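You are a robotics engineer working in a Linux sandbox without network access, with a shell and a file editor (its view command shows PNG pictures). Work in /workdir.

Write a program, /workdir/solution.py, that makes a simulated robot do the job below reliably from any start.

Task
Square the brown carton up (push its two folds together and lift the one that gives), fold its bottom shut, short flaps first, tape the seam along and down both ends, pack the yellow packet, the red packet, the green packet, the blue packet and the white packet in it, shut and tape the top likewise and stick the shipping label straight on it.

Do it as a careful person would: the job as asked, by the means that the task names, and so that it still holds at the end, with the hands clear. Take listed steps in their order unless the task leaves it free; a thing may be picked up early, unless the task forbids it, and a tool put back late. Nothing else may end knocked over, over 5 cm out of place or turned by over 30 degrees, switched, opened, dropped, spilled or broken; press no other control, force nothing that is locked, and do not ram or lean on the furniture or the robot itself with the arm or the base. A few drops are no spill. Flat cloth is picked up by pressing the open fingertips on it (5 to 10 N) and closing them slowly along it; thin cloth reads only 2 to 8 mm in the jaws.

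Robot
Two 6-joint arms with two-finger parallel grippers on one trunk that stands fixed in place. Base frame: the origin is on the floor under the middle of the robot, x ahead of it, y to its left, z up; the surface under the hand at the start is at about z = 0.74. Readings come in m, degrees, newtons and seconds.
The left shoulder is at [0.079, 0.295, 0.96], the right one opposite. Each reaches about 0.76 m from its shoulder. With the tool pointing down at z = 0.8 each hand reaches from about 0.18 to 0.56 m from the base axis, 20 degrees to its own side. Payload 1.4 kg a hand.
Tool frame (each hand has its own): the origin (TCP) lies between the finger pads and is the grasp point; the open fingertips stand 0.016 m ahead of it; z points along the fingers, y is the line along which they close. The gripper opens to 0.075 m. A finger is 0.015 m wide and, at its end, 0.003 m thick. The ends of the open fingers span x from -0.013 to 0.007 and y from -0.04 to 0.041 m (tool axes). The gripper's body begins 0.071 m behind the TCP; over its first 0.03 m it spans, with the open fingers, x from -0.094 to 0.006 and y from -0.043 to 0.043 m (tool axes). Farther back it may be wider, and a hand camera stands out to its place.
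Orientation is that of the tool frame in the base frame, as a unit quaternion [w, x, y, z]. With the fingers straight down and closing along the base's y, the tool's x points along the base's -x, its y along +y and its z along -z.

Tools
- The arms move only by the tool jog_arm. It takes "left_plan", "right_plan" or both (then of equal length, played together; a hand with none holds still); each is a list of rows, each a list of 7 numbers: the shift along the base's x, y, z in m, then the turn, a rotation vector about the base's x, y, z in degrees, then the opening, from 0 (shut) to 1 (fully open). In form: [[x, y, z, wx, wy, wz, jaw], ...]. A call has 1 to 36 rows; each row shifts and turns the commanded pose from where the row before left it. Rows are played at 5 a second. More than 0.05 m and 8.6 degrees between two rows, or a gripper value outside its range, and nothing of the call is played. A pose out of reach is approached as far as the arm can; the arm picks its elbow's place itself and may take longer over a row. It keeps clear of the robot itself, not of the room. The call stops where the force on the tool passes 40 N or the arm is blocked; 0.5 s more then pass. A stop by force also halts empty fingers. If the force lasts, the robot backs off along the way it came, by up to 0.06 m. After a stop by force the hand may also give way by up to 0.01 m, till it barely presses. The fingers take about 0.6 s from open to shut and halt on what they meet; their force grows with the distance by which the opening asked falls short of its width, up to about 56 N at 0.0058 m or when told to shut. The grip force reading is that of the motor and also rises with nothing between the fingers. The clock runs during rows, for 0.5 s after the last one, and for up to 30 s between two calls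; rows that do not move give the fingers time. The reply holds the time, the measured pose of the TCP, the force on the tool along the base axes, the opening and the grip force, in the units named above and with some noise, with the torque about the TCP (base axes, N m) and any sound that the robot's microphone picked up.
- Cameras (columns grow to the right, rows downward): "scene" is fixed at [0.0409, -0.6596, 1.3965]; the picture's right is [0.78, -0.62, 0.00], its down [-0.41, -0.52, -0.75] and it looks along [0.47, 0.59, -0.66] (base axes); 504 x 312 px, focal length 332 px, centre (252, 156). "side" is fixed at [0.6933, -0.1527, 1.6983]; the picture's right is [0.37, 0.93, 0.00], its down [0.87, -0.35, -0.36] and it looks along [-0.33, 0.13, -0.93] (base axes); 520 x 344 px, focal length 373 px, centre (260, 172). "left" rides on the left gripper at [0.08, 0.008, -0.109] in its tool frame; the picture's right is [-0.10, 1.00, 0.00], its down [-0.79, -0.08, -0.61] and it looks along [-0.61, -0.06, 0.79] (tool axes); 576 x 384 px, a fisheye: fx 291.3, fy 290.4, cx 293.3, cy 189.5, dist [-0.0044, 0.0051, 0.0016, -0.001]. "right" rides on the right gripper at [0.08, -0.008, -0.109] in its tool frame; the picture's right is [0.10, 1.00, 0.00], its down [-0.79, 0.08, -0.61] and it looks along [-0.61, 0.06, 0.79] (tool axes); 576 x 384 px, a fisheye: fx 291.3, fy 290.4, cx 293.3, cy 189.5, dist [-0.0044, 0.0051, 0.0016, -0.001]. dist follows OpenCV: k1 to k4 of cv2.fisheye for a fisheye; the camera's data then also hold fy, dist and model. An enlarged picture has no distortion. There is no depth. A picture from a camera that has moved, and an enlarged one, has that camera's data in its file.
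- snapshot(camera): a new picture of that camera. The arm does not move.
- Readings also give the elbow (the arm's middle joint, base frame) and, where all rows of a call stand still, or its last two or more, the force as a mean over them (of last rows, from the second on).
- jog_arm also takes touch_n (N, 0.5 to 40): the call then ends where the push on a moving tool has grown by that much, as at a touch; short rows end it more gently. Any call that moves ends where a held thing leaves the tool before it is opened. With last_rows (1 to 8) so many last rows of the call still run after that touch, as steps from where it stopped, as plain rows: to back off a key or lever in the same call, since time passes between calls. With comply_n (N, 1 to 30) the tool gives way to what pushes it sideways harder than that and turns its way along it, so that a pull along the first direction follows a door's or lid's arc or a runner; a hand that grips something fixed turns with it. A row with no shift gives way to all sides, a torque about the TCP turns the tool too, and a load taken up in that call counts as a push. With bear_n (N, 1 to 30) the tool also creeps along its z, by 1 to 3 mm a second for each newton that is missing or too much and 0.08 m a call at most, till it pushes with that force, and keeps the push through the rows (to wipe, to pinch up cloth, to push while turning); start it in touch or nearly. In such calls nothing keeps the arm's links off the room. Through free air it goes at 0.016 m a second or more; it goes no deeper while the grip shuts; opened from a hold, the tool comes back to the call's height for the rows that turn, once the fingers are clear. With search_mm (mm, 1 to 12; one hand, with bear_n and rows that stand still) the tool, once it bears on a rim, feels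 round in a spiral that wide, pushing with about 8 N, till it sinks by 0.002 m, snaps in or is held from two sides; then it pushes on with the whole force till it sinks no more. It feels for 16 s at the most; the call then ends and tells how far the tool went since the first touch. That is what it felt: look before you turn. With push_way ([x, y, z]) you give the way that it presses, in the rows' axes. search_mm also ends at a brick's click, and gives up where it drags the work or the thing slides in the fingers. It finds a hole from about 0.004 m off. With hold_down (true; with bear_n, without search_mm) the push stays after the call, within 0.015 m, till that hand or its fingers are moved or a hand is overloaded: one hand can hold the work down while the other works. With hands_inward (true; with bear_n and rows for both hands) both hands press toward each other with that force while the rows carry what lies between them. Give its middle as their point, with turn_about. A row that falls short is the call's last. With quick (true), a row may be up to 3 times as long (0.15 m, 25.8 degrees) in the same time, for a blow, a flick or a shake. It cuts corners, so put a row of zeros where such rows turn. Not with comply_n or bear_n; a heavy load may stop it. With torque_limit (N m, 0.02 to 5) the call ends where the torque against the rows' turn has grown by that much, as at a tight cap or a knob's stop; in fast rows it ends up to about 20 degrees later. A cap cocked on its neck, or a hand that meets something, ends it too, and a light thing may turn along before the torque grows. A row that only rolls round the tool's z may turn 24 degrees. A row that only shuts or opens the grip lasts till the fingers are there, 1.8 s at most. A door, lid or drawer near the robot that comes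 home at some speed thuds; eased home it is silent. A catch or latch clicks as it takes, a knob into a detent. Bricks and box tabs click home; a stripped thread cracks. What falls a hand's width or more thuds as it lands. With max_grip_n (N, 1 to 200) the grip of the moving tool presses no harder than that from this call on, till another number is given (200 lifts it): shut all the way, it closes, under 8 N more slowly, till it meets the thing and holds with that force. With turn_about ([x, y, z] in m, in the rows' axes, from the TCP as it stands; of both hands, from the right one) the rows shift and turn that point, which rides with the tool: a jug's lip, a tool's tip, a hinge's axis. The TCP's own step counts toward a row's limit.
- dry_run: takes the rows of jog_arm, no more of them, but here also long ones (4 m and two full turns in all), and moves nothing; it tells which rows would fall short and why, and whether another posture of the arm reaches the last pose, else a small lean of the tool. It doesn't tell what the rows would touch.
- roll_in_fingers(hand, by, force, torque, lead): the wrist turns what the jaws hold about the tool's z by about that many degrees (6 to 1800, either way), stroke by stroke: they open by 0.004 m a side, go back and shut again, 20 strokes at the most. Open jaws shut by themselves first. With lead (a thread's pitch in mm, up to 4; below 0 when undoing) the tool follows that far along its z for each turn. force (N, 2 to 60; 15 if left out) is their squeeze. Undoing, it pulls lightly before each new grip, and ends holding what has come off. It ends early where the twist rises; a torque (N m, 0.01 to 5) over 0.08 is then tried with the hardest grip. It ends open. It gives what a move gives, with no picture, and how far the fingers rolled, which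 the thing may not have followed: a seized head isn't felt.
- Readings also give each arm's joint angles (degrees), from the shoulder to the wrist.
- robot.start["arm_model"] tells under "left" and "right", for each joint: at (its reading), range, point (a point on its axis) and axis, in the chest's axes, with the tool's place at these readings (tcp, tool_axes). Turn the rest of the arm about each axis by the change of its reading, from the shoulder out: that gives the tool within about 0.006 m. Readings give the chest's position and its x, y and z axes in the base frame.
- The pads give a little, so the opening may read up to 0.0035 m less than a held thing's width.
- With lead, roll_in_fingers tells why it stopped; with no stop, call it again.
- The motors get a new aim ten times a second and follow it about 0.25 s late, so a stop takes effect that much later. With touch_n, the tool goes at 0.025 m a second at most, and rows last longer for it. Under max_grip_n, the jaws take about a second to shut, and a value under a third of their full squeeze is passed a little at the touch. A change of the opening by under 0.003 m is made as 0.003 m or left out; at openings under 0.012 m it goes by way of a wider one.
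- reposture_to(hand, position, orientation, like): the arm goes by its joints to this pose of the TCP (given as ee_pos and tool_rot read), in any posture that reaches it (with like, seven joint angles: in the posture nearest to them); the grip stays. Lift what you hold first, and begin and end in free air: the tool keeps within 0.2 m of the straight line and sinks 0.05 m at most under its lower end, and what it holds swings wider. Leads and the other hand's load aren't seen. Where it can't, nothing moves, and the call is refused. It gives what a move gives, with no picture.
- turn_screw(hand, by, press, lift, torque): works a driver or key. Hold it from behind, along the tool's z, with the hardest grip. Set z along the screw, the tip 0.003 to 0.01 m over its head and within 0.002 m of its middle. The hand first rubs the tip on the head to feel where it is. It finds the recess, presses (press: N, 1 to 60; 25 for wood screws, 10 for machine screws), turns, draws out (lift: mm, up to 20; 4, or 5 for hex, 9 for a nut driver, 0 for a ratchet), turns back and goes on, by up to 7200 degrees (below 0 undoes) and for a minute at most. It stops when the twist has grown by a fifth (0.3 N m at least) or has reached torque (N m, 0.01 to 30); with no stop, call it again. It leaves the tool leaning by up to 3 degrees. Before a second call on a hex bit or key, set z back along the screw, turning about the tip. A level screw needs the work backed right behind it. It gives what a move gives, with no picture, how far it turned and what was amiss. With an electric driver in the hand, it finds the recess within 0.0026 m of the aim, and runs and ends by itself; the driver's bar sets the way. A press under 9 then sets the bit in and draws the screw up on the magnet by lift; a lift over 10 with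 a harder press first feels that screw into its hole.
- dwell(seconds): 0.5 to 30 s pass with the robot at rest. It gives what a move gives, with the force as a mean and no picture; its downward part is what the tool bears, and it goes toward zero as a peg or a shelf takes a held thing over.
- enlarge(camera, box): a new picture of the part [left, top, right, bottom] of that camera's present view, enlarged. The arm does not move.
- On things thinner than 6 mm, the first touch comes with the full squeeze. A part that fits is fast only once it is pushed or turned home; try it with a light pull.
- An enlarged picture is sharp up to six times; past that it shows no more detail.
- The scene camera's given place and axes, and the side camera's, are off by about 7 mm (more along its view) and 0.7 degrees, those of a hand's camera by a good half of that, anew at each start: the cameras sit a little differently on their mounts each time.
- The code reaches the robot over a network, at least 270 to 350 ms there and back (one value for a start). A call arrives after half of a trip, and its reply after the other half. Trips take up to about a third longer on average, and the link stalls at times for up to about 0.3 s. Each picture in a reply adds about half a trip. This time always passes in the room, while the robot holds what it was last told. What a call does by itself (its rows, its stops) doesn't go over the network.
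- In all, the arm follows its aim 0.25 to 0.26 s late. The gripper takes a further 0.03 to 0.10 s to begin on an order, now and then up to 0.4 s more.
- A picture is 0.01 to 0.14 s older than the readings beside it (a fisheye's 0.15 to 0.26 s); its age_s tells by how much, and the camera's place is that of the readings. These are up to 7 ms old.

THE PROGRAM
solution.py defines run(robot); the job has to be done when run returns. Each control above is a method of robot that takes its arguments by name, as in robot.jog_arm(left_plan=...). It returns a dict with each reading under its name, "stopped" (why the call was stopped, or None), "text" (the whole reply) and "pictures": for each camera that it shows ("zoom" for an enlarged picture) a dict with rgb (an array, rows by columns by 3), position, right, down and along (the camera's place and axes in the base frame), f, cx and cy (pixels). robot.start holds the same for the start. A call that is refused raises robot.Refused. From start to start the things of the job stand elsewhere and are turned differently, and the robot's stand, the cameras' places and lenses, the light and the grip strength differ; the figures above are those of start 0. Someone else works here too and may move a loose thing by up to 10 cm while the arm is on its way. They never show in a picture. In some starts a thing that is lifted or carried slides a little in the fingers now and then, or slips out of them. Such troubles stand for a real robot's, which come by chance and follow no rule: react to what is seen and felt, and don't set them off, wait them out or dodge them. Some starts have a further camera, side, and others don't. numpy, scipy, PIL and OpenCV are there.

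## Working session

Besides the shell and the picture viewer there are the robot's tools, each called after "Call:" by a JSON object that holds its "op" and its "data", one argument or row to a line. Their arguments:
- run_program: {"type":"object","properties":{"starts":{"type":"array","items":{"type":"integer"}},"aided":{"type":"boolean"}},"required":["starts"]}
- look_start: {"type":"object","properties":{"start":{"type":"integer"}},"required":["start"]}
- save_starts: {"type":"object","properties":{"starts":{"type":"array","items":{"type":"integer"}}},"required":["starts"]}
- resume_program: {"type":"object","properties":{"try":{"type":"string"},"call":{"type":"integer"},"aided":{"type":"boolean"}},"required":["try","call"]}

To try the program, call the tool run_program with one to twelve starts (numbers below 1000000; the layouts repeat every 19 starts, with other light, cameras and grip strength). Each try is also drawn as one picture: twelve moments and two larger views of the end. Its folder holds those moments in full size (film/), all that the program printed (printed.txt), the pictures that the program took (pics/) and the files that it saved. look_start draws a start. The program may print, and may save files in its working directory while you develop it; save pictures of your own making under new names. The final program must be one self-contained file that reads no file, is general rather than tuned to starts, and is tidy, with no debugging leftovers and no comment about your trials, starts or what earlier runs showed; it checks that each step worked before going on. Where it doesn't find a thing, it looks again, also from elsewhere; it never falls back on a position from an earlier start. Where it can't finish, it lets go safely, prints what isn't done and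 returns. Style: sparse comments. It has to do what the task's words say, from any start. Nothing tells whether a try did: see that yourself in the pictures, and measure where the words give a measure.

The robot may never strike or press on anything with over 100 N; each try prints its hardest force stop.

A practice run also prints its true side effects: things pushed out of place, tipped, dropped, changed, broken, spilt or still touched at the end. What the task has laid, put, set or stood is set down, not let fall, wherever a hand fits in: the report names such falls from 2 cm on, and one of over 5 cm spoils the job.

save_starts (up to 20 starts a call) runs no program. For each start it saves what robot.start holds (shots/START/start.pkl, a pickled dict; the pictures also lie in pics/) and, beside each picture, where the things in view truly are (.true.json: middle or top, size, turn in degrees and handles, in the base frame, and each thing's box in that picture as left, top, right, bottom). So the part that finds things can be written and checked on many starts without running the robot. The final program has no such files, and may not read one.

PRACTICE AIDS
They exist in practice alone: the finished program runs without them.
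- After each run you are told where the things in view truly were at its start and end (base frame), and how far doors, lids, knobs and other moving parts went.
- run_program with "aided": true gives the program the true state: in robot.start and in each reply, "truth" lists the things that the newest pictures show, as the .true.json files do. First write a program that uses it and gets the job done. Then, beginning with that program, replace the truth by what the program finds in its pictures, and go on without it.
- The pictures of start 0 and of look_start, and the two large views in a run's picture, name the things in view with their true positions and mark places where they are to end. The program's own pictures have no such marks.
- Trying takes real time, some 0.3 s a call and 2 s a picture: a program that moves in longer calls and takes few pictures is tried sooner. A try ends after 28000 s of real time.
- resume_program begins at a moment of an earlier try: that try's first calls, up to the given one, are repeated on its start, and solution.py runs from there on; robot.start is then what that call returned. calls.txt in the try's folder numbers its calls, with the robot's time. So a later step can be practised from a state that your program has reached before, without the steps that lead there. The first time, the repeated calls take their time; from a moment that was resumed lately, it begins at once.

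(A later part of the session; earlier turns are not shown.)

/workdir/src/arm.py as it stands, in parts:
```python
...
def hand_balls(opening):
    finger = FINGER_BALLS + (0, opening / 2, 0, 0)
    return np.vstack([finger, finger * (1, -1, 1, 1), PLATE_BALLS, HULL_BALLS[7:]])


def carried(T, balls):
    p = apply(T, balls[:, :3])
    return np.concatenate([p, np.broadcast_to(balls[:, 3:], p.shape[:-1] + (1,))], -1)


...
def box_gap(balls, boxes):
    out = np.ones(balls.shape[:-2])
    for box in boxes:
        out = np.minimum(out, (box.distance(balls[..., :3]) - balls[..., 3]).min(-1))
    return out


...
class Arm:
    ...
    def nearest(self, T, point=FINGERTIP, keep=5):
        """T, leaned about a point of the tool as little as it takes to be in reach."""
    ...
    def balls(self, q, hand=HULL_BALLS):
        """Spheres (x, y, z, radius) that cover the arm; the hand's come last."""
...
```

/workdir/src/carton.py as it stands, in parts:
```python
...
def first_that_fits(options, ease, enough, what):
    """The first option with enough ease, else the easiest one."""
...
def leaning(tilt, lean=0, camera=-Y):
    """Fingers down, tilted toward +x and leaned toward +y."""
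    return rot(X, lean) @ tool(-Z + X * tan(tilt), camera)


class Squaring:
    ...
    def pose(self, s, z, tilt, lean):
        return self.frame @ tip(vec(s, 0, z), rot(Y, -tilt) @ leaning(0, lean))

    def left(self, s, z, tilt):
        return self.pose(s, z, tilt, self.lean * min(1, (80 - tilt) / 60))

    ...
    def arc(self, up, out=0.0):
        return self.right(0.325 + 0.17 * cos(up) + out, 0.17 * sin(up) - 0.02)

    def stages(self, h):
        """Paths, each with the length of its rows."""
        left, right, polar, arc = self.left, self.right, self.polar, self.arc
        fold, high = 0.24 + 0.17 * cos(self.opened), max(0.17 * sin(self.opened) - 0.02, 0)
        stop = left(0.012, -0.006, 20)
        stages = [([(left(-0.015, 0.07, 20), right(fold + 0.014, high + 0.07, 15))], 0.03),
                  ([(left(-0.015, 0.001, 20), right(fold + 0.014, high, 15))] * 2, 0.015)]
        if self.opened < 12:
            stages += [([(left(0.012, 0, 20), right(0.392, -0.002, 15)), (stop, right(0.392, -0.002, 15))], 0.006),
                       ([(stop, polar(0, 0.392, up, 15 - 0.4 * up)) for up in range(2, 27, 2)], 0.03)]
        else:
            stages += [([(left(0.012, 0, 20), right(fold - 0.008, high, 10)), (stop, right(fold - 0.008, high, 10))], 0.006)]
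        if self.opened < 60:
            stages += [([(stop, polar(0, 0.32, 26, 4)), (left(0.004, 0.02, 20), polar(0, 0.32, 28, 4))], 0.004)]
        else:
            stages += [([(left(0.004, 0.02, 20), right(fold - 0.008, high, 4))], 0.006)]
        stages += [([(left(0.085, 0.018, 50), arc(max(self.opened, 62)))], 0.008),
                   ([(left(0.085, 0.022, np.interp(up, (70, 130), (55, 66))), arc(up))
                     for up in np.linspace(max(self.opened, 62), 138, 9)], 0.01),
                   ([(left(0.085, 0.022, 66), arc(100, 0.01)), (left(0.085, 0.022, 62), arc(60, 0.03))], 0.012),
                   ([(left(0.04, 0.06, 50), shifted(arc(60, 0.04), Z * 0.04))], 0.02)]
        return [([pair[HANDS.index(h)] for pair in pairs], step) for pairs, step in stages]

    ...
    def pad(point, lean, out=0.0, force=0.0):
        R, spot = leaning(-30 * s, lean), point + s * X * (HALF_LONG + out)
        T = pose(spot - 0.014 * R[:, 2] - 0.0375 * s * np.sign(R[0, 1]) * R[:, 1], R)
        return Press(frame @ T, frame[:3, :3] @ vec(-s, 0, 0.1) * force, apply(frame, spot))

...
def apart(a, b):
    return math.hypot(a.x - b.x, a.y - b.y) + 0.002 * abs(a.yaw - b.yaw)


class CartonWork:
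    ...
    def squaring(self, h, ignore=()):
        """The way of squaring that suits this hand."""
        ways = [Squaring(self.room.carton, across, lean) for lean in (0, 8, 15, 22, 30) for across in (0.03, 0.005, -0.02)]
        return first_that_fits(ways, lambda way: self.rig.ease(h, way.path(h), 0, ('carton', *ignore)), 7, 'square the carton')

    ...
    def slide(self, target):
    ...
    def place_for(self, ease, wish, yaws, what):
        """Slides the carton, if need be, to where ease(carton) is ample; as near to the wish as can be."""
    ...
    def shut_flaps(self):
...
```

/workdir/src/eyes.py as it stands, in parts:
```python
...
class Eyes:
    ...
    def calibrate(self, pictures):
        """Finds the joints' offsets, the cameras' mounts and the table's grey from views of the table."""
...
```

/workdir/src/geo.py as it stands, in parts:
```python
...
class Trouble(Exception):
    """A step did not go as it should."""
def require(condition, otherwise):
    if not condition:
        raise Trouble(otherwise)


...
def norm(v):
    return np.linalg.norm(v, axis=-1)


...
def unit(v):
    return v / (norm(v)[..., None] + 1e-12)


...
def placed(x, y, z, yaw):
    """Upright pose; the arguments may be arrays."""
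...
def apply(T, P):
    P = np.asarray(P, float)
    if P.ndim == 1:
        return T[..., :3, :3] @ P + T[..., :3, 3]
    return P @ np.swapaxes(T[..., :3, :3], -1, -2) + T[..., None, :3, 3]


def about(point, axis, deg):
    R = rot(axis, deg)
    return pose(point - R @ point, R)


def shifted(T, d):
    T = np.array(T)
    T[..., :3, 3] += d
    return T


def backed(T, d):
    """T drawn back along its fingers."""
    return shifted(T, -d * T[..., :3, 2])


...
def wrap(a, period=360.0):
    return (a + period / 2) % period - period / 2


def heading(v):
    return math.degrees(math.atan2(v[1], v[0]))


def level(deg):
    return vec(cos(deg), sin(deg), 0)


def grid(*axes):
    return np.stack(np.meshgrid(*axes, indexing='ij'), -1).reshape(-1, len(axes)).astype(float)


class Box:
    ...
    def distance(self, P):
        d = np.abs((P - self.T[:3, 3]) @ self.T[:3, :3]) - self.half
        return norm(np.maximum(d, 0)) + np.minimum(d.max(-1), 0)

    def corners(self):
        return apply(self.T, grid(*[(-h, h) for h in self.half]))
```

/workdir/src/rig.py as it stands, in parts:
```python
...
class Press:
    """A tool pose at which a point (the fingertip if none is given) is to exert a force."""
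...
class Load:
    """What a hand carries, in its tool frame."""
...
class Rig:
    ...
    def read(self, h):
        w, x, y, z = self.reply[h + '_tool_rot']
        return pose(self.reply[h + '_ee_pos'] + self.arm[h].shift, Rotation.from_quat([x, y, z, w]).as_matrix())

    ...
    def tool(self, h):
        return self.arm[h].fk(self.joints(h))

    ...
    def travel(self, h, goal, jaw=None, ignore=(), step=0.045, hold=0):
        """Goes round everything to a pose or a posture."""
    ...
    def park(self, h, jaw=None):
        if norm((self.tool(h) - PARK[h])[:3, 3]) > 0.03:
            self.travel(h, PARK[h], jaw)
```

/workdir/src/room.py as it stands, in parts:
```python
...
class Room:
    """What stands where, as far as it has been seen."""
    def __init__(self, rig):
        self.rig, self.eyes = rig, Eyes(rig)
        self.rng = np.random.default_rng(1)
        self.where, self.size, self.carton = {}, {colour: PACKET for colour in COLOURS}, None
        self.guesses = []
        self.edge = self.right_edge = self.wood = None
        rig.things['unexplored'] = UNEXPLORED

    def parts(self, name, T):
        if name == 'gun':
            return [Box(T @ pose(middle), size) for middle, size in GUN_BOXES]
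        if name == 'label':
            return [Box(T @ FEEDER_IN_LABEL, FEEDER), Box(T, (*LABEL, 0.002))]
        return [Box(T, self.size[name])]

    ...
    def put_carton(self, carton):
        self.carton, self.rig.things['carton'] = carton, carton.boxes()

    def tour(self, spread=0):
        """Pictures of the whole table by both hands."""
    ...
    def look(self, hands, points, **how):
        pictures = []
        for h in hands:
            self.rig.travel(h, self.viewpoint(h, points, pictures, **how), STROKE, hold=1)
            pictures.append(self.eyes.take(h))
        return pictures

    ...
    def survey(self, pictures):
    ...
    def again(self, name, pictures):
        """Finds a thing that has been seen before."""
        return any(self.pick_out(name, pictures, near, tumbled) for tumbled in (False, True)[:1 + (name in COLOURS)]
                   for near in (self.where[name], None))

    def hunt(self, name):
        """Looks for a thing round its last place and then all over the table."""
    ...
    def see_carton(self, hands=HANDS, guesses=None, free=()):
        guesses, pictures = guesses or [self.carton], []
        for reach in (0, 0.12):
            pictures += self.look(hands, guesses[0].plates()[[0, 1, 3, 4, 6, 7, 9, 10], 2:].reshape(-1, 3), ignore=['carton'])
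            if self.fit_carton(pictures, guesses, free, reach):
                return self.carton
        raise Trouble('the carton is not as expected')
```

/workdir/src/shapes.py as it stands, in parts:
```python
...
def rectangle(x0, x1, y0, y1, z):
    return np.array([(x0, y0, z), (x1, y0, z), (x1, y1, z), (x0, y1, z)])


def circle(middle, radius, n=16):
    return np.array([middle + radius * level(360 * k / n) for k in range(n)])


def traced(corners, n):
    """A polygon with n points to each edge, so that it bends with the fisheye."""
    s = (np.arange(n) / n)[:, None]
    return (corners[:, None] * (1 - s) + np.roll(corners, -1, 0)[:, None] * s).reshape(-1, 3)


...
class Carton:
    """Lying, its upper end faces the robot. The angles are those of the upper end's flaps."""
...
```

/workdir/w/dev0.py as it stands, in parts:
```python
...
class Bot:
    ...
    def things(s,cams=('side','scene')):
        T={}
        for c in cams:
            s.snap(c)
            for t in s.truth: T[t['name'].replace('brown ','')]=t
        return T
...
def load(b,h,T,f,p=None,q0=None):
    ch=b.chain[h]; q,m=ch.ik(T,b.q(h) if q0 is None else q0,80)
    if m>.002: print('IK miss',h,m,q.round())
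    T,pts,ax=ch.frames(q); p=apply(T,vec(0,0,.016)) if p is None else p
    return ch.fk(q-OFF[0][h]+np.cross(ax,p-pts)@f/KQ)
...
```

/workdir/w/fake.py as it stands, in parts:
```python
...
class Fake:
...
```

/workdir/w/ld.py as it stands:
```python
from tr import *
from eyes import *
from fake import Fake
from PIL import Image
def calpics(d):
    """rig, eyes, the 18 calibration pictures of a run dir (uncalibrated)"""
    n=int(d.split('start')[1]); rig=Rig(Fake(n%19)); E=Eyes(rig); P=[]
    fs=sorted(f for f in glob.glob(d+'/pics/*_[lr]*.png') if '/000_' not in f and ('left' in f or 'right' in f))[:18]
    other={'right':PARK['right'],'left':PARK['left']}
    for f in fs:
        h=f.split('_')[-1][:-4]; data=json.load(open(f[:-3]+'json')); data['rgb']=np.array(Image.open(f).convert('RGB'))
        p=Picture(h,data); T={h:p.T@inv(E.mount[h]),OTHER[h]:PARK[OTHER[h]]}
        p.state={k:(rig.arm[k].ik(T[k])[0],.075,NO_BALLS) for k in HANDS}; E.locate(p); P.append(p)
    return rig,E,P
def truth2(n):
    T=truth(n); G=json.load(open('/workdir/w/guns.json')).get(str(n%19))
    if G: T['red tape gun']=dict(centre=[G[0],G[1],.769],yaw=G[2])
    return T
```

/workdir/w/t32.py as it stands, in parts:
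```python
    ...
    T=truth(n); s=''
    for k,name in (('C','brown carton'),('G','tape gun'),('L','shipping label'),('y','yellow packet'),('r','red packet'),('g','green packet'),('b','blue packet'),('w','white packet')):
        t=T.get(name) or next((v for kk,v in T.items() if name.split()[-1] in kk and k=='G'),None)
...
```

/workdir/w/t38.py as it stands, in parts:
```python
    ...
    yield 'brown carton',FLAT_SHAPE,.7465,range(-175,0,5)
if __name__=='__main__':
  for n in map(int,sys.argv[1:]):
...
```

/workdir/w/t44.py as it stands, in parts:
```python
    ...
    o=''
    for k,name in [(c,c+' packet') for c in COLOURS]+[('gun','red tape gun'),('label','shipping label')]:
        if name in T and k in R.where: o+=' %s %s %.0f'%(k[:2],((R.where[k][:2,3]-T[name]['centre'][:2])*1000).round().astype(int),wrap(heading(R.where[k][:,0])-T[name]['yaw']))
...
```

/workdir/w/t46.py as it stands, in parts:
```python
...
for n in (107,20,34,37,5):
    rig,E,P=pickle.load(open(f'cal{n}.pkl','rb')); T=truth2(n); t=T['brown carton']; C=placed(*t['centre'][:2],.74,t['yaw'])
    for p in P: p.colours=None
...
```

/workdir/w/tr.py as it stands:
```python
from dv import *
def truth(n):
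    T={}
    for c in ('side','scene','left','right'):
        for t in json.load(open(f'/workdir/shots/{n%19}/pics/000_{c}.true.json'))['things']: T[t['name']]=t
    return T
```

```bash
cd /workdir/src; python3 - <<'E'
s=open('carton.py').read()
s=s.replace("arc(max(self.opened, 62)))], 0.008)","arc(max(self.opened, 80)))], 0.008)").replace("np.linspace(max(self.opened, 62), 138, 9)","np.linspace(max(self.opened, 80), 140, 7)")
open('carton.py','w').write(s)
E
cat > things.py <<'E'
from carton import *

# ---------------------------------------------------------------- packets

SLOTS = {'yellow': (0.053, 0.031), 'red': (0.053, -0.031), 'green': (-0.053, 0.031), 'blue': (-0.053, -0.031), 'white': (0, 0)}
FLOOR = TABLE + 0.007


def hover(T, d=0.08):
    return shifted(T, d * unit(Z - T[..., :3, 2]))


def approach(T):
    return np.stack([T, hover(T, 0.03)], -3)


def packet_grasp(size, flip=0, pitch=0, along=0.0, side=0, twist=0):
    return placed(0, 0, 0, flip + twist) @ pose((along, 0, size[2] / 2 - 0.009), tool(-Z - X * tan(pitch) - Y * tan(side), X))


def packet_load(size, grasp):
    radius = size.min() / 2
    middles = grid(*[np.linspace(radius - s / 2, s / 2 - radius, math.ceil(s / radius) - 1) for s in size])
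    return Load(np.pad(apply(inv(grasp), middles), ((0, 0), (0, 1)), constant_values=radius), 0.8, inv(grasp)[:3, 3])


def shift_between(A, B):
    return norm((A - B)[:3, 3]) + 0.001 * abs(wrap(heading(A[:, 0]) - heading(B[:, 0]), 180))


class PacketWork:
    def __init__(self, rig, room):
        self.rig, self.room = rig, room
        self.held = None

    def grasps(self, h, colour):
        """Ways in which this hand can take the packet, the best first: (as it is approached, as it is then held)."""
        size = self.room.size[colour]
        ways = grid((0, 180), (0, 15, -15, 30, -30, 42, 54), (0,), (0, 12, -12), (0, 12, -12))
        G = np.array([packet_grasp(size, *way) for way in ways])
        ease = self.rig.ease(h, approach(self.room.where[colour] @ G), 0.07, [colour], floor=TABLE)
        cost = np.abs(ways) @ (0, 0.08, 0, 0.4, 0.4) - np.minimum(ease, 10)
        return [(G[k], packet_grasp(size, *ways[k, :2])) for k in np.argsort(cost) if ease[k] > 1.5]

    def free_places(self, colour, region, z=TABLE):
        """Poses on the table at which the packet keeps clear of everything."""
        room, size = self.room, self.room.size[colour]
        x, y, yaw = grid(np.arange(room.edge + 0.04, 0.62, 0.025), np.arange(-0.3, room.wood + 0.06, 0.025), range(0, 360, 20)).T
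        places = placed(x, y, z + size[2] / 2, yaw)[region(x, y)]
        rim = apply(places, traced(rectangle(-0.5, 0.5, -0.5, 0.5, 0), 3) * size)
        boxes = self.rig.boxes([colour] + ['carton'] * (z > TABLE))
        clear = np.min([box.distance(rim).min(-1) for box in boxes], 0)
        return places[(clear > 0.022) & (rim[..., 0].min(-1) > room.edge + 0.005)]

    def pick(self, h, colour, grasp, held):
        rig, room = self.rig, self.room
        before = room.where[colour]
        rig.park(OTHER[h])
        rig.travel(h, hover(before @ grasp), STROKE, hold=1)
        if not room.again(colour, [room.eyes.take(h)]):
            room.hunt(colour)
        now = room.where[colour]
        require(shift_between(before, now) < 0.02, f'the {colour} packet has moved')
        G = now @ placed(0, 0, 0, 180 * (now[:3, 0] @ before[:3, 0] < 0)) @ grasp
        rig.move(h, [hover(G, 0.035), G], step=0.015, hold=1)
        width = rig.grip(h, 0, 8, hold=7)
        self.held = h, colour, held
        del rig.things[colour]
        require(abs(width - room.size[colour][1]) < 0.006, f'the {colour} packet is not in the fingers')
        rig.load[h] = packet_load(room.size[colour], held)
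        rig.move(h, rig.arm[h].nearest(hover(G, 0.05), keep=2), step=0.02)

    def set_down(self, place):
        rig, (h, colour, held) = self.rig, self.held
        D = shifted(place @ held, Z * 0.001)
        rig.travel(h, hover(D, 0.05))
        rig.move(h, [hover(D, 0.025), D], step=0.012, hold=1)
        rig.grip(h, 0.072)
        self.held, rig.load[h] = None, Load()
        self.room.put(colour, place)
        rig.move(h, rig.arm[h].nearest(hover(D, 0.06), keep=2))

    def best_place(self, h, colour, held, places, cost):
        ease = self.rig.ease(h, approach(places @ held), 0.072, [colour], floor=TABLE) if len(places) else np.zeros(0)
        return places[np.argmin(np.where(ease > 5, cost - 0.003 * np.minimum(ease, 15), 9))] if (ease > 5).any() else None

    def move(self, h, colour, places, cost):
        """Takes the packet to the cheapest of these places; False if this hand can't."""
        for grasp, held in self.grasps(h, colour)[:12]:
            place = self.best_place(h, colour, held, places, cost)
            if place is not None:
                self.pick(h, colour, grasp, held)
                self.set_down(place)
                return True
        return False

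    def clear_away(self, in_the_way):
        """Moves packets to the left, out of the way and into the left hand's reach."""
        room = self.room
        for _ in range(12):
            stray = [c for c in COLOURS if in_the_way(room.where[c], room.size[c]) or not self.grasps('left', c)]
            if not stray:
                return
            for colour in stray:
                places = self.free_places(colour, lambda x, y: y > -0.05)
                places = places[~in_the_way(places, room.size[colour] + 0.02)]
                if self.move('left', colour, places, norm(places[:, :2, 3] - room.where[colour][:2, 3]) - 0.5 * places[:, 1, 3]):
                    break
                if not self.grasps('left', colour):
                    flat = room.carton.at(TABLE)
                    places = self.free_places(colour, lambda x, y: (np.abs(apply(inv(flat), np.c_[x, y, 0 * x])[:, :2])
                                                                    < (0.15, 0.08)).all(1), TABLE + 0.012)
                    if self.move('right', colour, places, norm(places[:, :2, 3] - (0.3, 0.1))):
                        break
            else:
                raise Trouble(f'the {stray[0]} packet cannot be moved')

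    def slot(self, colour):
        """Where the packet goes in the carton, and how the right hand has to hold it for that."""
        (a, w), size = SLOTS[colour], self.room.size[colour]
        below = max(self.room.size[c][2] for c in COLOURS[:4]) if colour == 'white' else 0
        place = self.room.carton.at(FLOOR + below + size[2] / 2) @ pose((a, w, 0.003 * (w != 0)), rot(X, 8 * np.sign(w)) @ rot(Z, 180))
        return place, (15 * np.sign(a), (0, 0.026, -0.018)[int(np.sign(a))] * size[0] / PACKET[0])

    def pack(self, colour):
        rig, room = self.rig, self.room
        style = self.slot(colour)[1]

        def handy(places):
            G = np.array([packet_grasp(room.size[colour], flip, *style) for flip in (0, 180)])
            return G, rig.ease('right', approach(places[..., None, :, :] @ G), 0.07, [colour], floor=TABLE)

        if handy(room.where[colour])[1].max() < 2.5:
            places = self.free_places(colour, lambda x, y: y < 0.2)
            ease = handy(places)[1].max(-1)
            places, ease = places[ease > 7], ease[ease > 7]
            if not self.move('left', colour, places, 0.3 * norm(places[:, :2, 3] - room.where[colour][:2, 3]) - 0.005 * np.minimum(ease, 20)):
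                self.make_room(colour)
        G, ease = handy(room.where[colour])
        self.pick('right', colour, G[ease.argmax()], G[ease.argmax()])
        place = self.slot(colour)[0]
        D = place @ packet_grasp(room.size[colour], 0, *style)
        entry = shifted(D, -room.carton.at(0)[:3, 1] * SLOTS[colour][1] / 2)
        way = [rig.arm['right'].nearest(shifted(entry, Z * (z - entry[2, 3])), 0 * Z, 6) for z in (0.975, 0.91, max(0.85, D[2, 3] + 0.05))]
        way += [shifted(D, Z * 0.035)]
        rig.travel('right', way[0])
        rig.move('right', way[1:], step=0.02)
        rig.move('right', shifted(D, Z * 0.002), step=0.01, hold=1)
        rig.grip('right', room.size[colour][1] + 0.008)
        self.held, rig.load['right'] = None, Load()
        room.where[colour] = place
        rig.move('right', way[::-1], step=0.025)

    def make_room(self, colour):
        """Moves the packet that lies nearest to where the hands meet to the far left."""
        room = self.room
        others = sorted((c for c in COLOURS if c != colour and c in self.rig.things), key=lambda c: norm(room.where[c][:2, 3] - (0.33, 0.03)))
        for other in others:
            places = self.free_places(other, lambda x, y: (y > 0.18) | (x > 0.5))
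            if self.move('left', other, places, norm(places[:, :2, 3] - room.where[other][:2, 3])):
                break
        raise Trouble(f'there was no place to hand the {colour} packet over')


# ---------------------------------------------------------------- tape

def gun_grasp(tilt, along, height, camera):
    return pose((along, -0.017, height), tool(vec(sin(tilt), 0, -cos(tilt)), camera))


TURNING, TAPING = gun_grasp(30, -0.052, -0.004, -X), gun_grasp(10, -0.042, -0.007, X)
GUN_BALLS = np.array([(*p, 0.03) for p in [*circle(ROLL, 0.028, 6), (0.115, -0.03, 0), (0.128, -0.04, 0), (-0.085, -0.017, 0), (-0.13, -0.017, 0)]])


def gun_load(grasp):
    return Load(carried(inv(grasp), GUN_BALLS), 4.7, apply(inv(grasp), 0.02 * X))


class TapeWork:
    def __init__(self, rig, room):
        self.rig, self.room = rig, room
        self.home = self.rest = self.grasp = None

    def take(self, grasp):
        rig, room = self.rig, self.room
        for _ in range(4):
            before = room.where['gun']
            rig.travel('right', hover(before @ grasp, 0.1), 0.055, hold=1)
            if not room.again('gun', [room.eyes.take('right')]):
                room.hunt('gun')
            if shift_between(before, room.where['gun']) < 0.02:
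                break
        G = room.where['gun'] @ grasp
        rig.move('right', hover(G, 0.04), 0.055)
        rig.move('right', G, step=0.01, hold=1)
        width = rig.grip('right', 0, 200, hold=4)
        require(0.015 < width < 0.03, 'the tape gun is not in the fingers')
        self.grasp, rig.load['right'] = grasp, gun_load(grasp)
        del rig.things['gun']
        rig.move('right', shifted(G, Z * 0.025), step=0.01)

    def put(self, T, far=True):
        rig, G = self.rig, T @ self.grasp
        if far:
            rig.travel('right', shifted(G, Z * 0.06))
        rig.move('right', shifted(G, Z * 0.025), step=0.015, turn=5)
        rig.move('right', G, step=0.008, hold=1)
        self.grasp, rig.load['right'] = None, Load()
        rig.move('right', G, hold=1)
        rig.grip('right', 0.055)
        self.room.put('gun', T)
        rig.move('right', rig.arm['right'].nearest(shifted(G, Z * 0.09), keep=2))

    def turn_ready(self, keep_off):
        """Turns the gun on the table so that it can be taken for taping, and clear of these spheres."""
        rig, room = self.rig, self.room
        gun = room.where['gun']
        self.home = gun if self.home is None else self.home
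        steps = grid((0, 0.03, -0.03, 0.06, -0.06), (0, -0.015, -0.03, -0.045), range(20, 66, 5))
        steps = steps[np.argsort(np.abs(steps) @ (600, 1000, 1))]
        places = [shifted(about(apply(self.home, ROLL), Z, turn) @ self.home, (dx, dy, 0)) for dx, dy, turn in steps]

        def ease(T):
            roll = apply(T, ROLL)
            if roll[1] < room.right_edge + 0.04 or roll[0] < room.edge + 0.08:
                return -1
            return min(rig.ease('right', [shifted(T @ g, Z * up) for g in (TURNING, TAPING) for up in (0, 0.06)], 0.055, ['gun']),
                       1000 * box_gap(keep_off, room.parts('gun', T)) + 2, 1000 * box_gap(carried(T, GUN_BALLS), rig.boxes(['gun'])) + 10)

        self.rest = first_that_fits(places, ease, 9, 'lay the tape gun ready')
        self.take(TURNING)
        self.put(self.rest, False)

    def turn_back(self):
        self.take(TURNING)
        self.put(self.home, False)

    def roller(self, carton, a, z, lean, push=0, press=0):
        """The gun with its roller's middle at a, z; push is toward the carton's left end."""
        R, rim = rot(-Y, lean) @ np.column_stack([-Z, X, -Y]), carton.rim()
        G = rim @ pose(vec(a, 0, z) - R @ ROLLER, R)
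        return Press(G @ (TAPING if self.grasp is None else self.grasp), rim[:3, :3] @ vec(-push, 0, -press), apply(G, ROLLER))

    def strokes(self, carton):
        """Up the right end and onto the top; along it and down the left end; cut and away."""
        start = [(0.19, 0.02, 0), (0.17, -0.052, 0), (0.14, -0.052, 0)]
        first = [(0.136, -0.052, 0, 6), (0.136, -0.052, 0, 6), (0.136, -0.02, 0, 6, -1), (0.136, 0, 0, 5, -1), (0.132, 0.018, 0, 2),
                 (0.118, 0.02, 0), (0.116, 0.014, 0, 0, 7), (0.116, 0.014, 0, 0, 7), (0.03, 0.014, 3, 1, 7)]
        second = [(0.03 - 0.14 * s, 0.014, 3 + 45 * s, 1, 7) for s in np.linspace(0, 1, 15)]
        second += [(-0.125, 0.012, 48, 1, 3), (-0.142, 0.008, 48), (-0.146, -0.008, 48), (-0.146, -0.008, 48), (-0.136, -0.01, 48, -5),
                   (-0.136, -0.01, 48, -5), (-0.136, -0.052, 48, -5, 1), (-0.136, -0.052, 48, -5, 1)]
        cut = [(-0.136, -0.052, lean, -5) for lean in (42, 36, 30, 24, 24)] + [(-0.15, -0.05, 30), (-0.17, -0.04, 30)]
        away = [(-0.17, 0.04, 30), (-0.05, 0.06, 15), (0.1, 0.06, 0)]
        return [[self.roller(carton, *row) for row in rows] for rows in (start, first, second, cut, away)]

    def steady(self, carton, z=0.0, force=0):
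        T = carton.rim() @ tip(vec(-0.036, 0.065, z), tool(-Z + level(-70) * tan(27), level(-70)))
        return Press(T, -Z * force)

    def ease(self, carton):
        return min(self.rig.ease('right', sum(self.strokes(carton), [])[::2], 0.022, ['carton', 'gun', *COLOURS], gun_load(TAPING).balls),
                   self.rig.ease('left', [self.steady(carton)], 0, ['carton']))

    def tape(self):
        rig, carton = self.rig, self.room.carton
        self.take(TAPING)
        start, first, second, cut, away = self.strokes(carton)
        rig.travel('right', start[0].T)
        rig.move('right', start[1:], step=0.012)
        rig.move('right', first, step=0.008, turn=3)
        rig.move('left', backed(rig.tool('left'), 0.04))
        rig.travel('left', self.steady(carton, 0.035).T, 0)
        rig.move('left', [self.steady(carton), self.steady(carton, 0, 10)], step=0.012, turn=3)
        rig.move('right', second, step=0.008, turn=4)
        rig.move('right', cut, step=0.008, turn=3)
        rig.move('right', away, step=0.02, turn=5)
        rig.move('left', [self.steady(carton), backed(self.steady(carton).T, 0.05)], step=0.02)
        self.put(self.rest)


# ---------------------------------------------------------------- label

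def label_grasp(y, z, pitch, twist, side):
    return pose((0, y, z), rot(X, -pitch) @ rot(Z, twist) @ tool(Y, side * X))


class LabelWork:
    def __init__(self, rig, room):
        self.rig, self.room = rig, room

    def laid(self, across):
        return self.room.carton.rim() @ placed(0, across, 0, -90)

    def laying(self, across, twist, side):
        return [self.laid(across) @ label_grasp(y, z, 25, twist, side) for y, z in
                ((-0.041, 0.09), (-0.044, 0.045), (-0.048, 0.02), (-0.083, 0.024), (-0.13, 0.07))]

    def peeling(self, pitch, twist, side):
        return [self.room.where['label'] @ label_grasp(y, z, pitch, twist, side) for y, z in
                ((-0.11, 0.01), (-0.082, 0), (-0.052, 0), (-0.056, 0.015), (-0.06, 0.04), (-0.06, 0.09))]

    def dab(self, across, points, force=7):
        rig = self.rig
        for y, x in points:
            T = rig.arm['right'].nearest(tip(apply(self.laid(across), (x, y, 0)), self.room.carton.rim()[:3, :3] @ leaning(0)), keep=8)
            if norm((rig.tool('right') - T)[:3, 3]) > 0.1:
                rig.travel('right', shifted(T, Z * 0.04), 0)
            rig.move('right', [shifted(rig.tool('right'), Z * 0.015), shifted(T, Z * 0.015)], step=0.02)
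            rig.move('right', [T, Press(T, -Z * force)], step=0.008, hold=1)

    def stick(self):
        rig, room = self.rig, self.room
        rig.park('right')
        if not room.again('label', room.look(['left'] * 2, room.parts('label', room.where['label'])[1].corners(), ignore=['label'])):
            room.hunt('label')

        def ease(way):
            pitch, twist, side, across = way
            return min(rig.ease('left', self.peeling(pitch, twist, side), 0.024, ['label'], floor=TABLE),
                       rig.ease('left', self.laying(across, twist, side), 0.014, ['carton']))

        ways = [(pitch, twist, side, across) for twist in (0, 15, -15, 30, -30) for pitch in (14, 20, 26)
                for side in (-1, 1) for across in (-0.044, 0.044)]
        pitch, twist, side, across = first_that_fits(ways, ease, 8, 'take the label')
        peeling, laying = self.peeling(pitch, twist, side), self.laying(across, twist, side)
        rig.travel('left', peeling[0], 0.026)
        rig.move('left', peeling[1:3], step=0.008, hold=1)
        rig.grip('left', 0, 20, hold=6)
        rig.move('left', peeling[3:], step=0.008)
        rig.load['left'] = Load(carried(inv(label_grasp(-0.052, 0, 0, twist, side)),
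                                        np.array([(x, y, z, 0.02) for x in (-0.02, 0.02) for y, z in ((0, -0.008), (0.035, -0.022))])))
        rig.travel('left', laying[0])
        rig.load['left'] = Load()
        rig.move('left', laying[1:3], step=0.008, hold=1)
        self.dab(across, [(0.04, 0), (0, 0)])
        rig.grip('left', 0.014, hold=4)
        rig.move('left', laying[3], step=0.005, hold=1)
        rig.move('left', laying[4], step=0.02)
        rig.park('left')
        self.dab(across, [(-0.04, 0), (-0.044, 0.026), (0, 0.026), (0.044, 0.026), (0.044, -0.026), (0, -0.026), (-0.044, -0.026)])
        rig.move('right', shifted(rig.tool('right'), Z * 0.04))
E
cat > job.py <<'E'
from things import *

# ---------------------------------------------------------------- the job


class Job:
    def __init__(self, robot):
        self.rig = Rig(robot)
        self.room = Room(self.rig)
        self.carton, self.packets, self.tape, self.label = (
            work(self.rig, self.room) for work in (CartonWork, PacketWork, TapeWork, LabelWork))
        self.spot = None

    def steps(self):
        packing = [(f'packing the {colour} packet', self.pack, colour) for colour in COLOURS]
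        return [('looking round', self.look_round), ('laying the tape gun ready', self.ready_gun), ('making room', self.make_room),
                ('squaring the carton', self.carton.square), ('standing it up', self.stand_up),
                ('folding the bottom', self.fold), ('taping the bottom', self.seal),
                ('turning it over', self.flip), ('standing it on its bottom', self.stand_up), *packing,
                ('folding the top', self.fold), ('taping the top', self.seal),
                ('sticking the label on', self.label.stick), ('putting the tape gun back', self.tape.turn_back)]

    def look_round(self):
        room = self.room
        pictures = room.tour()
        room.eyes.calibrate(pictures)
        room.survey(pictures)

    def hand_sweep(self, h, ignore):
        path = np.array(self.carton.squaring(h, ignore).path(h))
        return self.rig.arm[h].balls(self.rig.arm[h].ik(path)[0], hand_balls(0)).reshape(-1, 4)

    def ready_gun(self):
        self.rig.park('left')
        self.tape.turn_ready(self.hand_sweep('right', ['gun', *COLOURS]))

    def make_room(self):
        room = self.room
        y = np.clip(apply(room.where['gun'], ROLL)[1] + 0.25, -0.2, -0.16)
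        self.spot = Carton(np.interp(room.edge, (0.15, 0.31), (0.38, 0.42)), y, -40, standing=True)
        sweep = self.hand_sweep('left', COLOURS)
        sweep = sweep[sweep[:, 2] - sweep[:, 3] < TABLE + 0.06]

        def in_the_way(places, size):
            rim = apply(places, traced(rectangle(-0.5, 0.5, -0.5, 0.5, 0.5), 4) * size)
            under_hand = gap(np.concatenate([rim, 0 * rim[..., :1]], -1), sweep) < 0.012
            return under_hand | ((rim[..., 1] < y + 0.175) & (rim[..., 0] < self.spot.x + 0.23)).any(-1)

        self.packets.clear_away(in_the_way)

    def stand_up(self):
        self.carton.stand_up(self.spot)

    def flip(self):
        self.carton.flip(self.spot)

    def fold(self):
        self.carton.place_for(lambda c: self.tape.ease(c) if apart(c, self.spot) < 0.06 else -1, self.spot, (-35, -40, -45), 'tape it')
        self.carton.shut_flaps()

    def seal(self):
        self.tape.tape()
        self.room.see_carton()

    def pack(self, colour):
        self.packets.pack(colour)

    def recover(self):
        rig = self.rig
        for h in HANDS:
            if not len(rig.load[h].balls):
                rig.move(h, rig.arm[h].nearest(shifted(backed(rig.tool(h), 0.03), Z * 0.04)))

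    def attempt(self, what, step, *args):
        for _ in range(4):
            try:
                step(*args)
                return True
            except Trouble as trouble:
                print(f'{what}: {trouble}')
            try:
                self.recover()
            except Trouble as trouble:
                print(f'after {what}: {trouble}')
        return False


def run(robot):
    job = Job(robot)
    steps = job.steps()
    for k, step in enumerate(steps):
        if not job.attempt(*step):
            print('Not done:', ', '.join(what for what, *_ in steps[k:]))
            break
    for h in HANDS:
        job.attempt('clearing the hands', job.rig.park, h)
E
cd ../w; cat > sim.py <<'E'
"""kinematic rehearsal of the whole job: beliefs are truth"""
from ld import *
import job, room, carton, things, geo, rig as rigm
from job import *
def gunof(n):
    T=truth2(n)
    if 'red tape gun' in T: t=T['red tape gun']; return placed(*t['centre'],t['yaw'])
    c=T['brown carton']; p=apply(placed(*c['centre'],c['yaw']),vec(.29,0,0)); return placed(p[0]-.02,p[1]-.085,.769,4)
EDGE={4:.312,18:.316,3:.264,5:.264,10:.264}
def setup(n):
    f=Fake(n); J=Job(f); R=J.room; T=truth2(n); r=J.rig
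    R.edge=EDGE.get(n,.16); R.put('gun',gunof(n)); R.right_edge=R.where['gun'][1,3]-.12; R.wood=T['shipping label']['centre'][1]+.13
    for c in COLOURS: t=T[c+' packet']; R.put(c,placed(*t['centre'],t['yaw']))
    t=T['shipping label']; R.put('label',placed(*t['centre'],t['yaw']))
    t=T['brown carton']; p=apply(placed(*t['centre'],t['yaw']),X*.0855); R.put_carton(Carton(p[0],p[1],t['yaw'],shear=87))
    r.things['leaflet']=[Box(placed(max(R.edge+.44,T['white packet']['centre'][0]+.08),-.17,TABLE,0)@pose((0.1,0,0.15),rot(Y,12)),(0.12,0.44,0.33))]; del r.things['unexplored']
    R.again=lambda *a:True; R.fit_carton=lambda *a:True; R.eyes.take=lambda h:type('P',(),dict(T=r.tool(h)@R.eyes.mount[h]))
    r.grip0=r.grip
    def grip(h,jaw,force=None,hold=3):
        if jaw==0 and force: jaw={8:.05,200:.022}.get(force,.003)
        r.grip0(h,jaw,force,hold); return jaw
    r.grip=grip
    return f,J
def wrapfits():
    f0=carton.first_that_fits
    def f1(options,ease,enough,what):
        o=f0(options,ease,enough,what); e=ease(o)
        if e<enough: LOG.append('%s %.0f'%(what[:12],e))
        return o
    carton.first_that_fits=things.first_that_fits=f1
LOG=[]
if __name__=='__main__':
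  import traceback; wrapfits()
  for n in map(int,sys.argv[1:]):
    f,J=setup(n); LOG.clear(); t0=time.process_time(); ts=[]
    for o,name in((J.packets,'pick'),(J.carton,'slide')):
        def w(*a,g=getattr(o,name),name=name): LOG.append(a[0][0]+a[1][0].upper() if name=='pick' else 'slide(%.2f %.2f %.0f)'%(a[0].x,a[0].y,a[0].yaw)); return g(*a)
        setattr(o,name,w)
    for k,(what,step,*a) in enumerate(J.steps()[1:]):
        try: step(*a); ts.append(round(f.t)); LOG.append('|')
        except Trouble as e: print(n,'FAIL',what,':',e,[l.name+':%d'%l.lineno for l in traceback.extract_tb(e.__traceback__)[1:]]); break
    print(n,' '.join(LOG),'t',ts[-1:], 'cpu %.0f'%(time.process_time()-t0),flush=True)
E
timeout 550 python3 sim.py 0 1 2
```

```text
0 FAIL laying the tape gun ready : right hand out of reach: body, row 2 q [-49.   9. 140.  11.  66. -50.] ['ready_gun:35', 'turn_ready:231', 'take:194', 'move:118', 'play:113']
0  t [] cpu 0
1 FAIL laying the tape gun ready : right hand out of reach: body, row 2 q [-35.   5. 146.   5.  72. -35.] ['ready_gun:35', 'turn_ready:231', 'take:194', 'move:118', 'play:113']
1  t [] cpu 0
2 FAIL folding the top : left hand out of reach: body, row 15 q [ 73.  47. 125. -70. 145. -67.] ['fold:59', 'shut_flaps:309', 'fold_far:291', 'move:118', 'play:113']
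2 | lG rW lW | | slide(0.41 -0.20 -80) | | | slide(0.38 -0.20 -75) | | lY rY | lR rR | lG rG | lB rB | lW rW | slide(0.39 -0.16 -45) t [682] cpu 14
```

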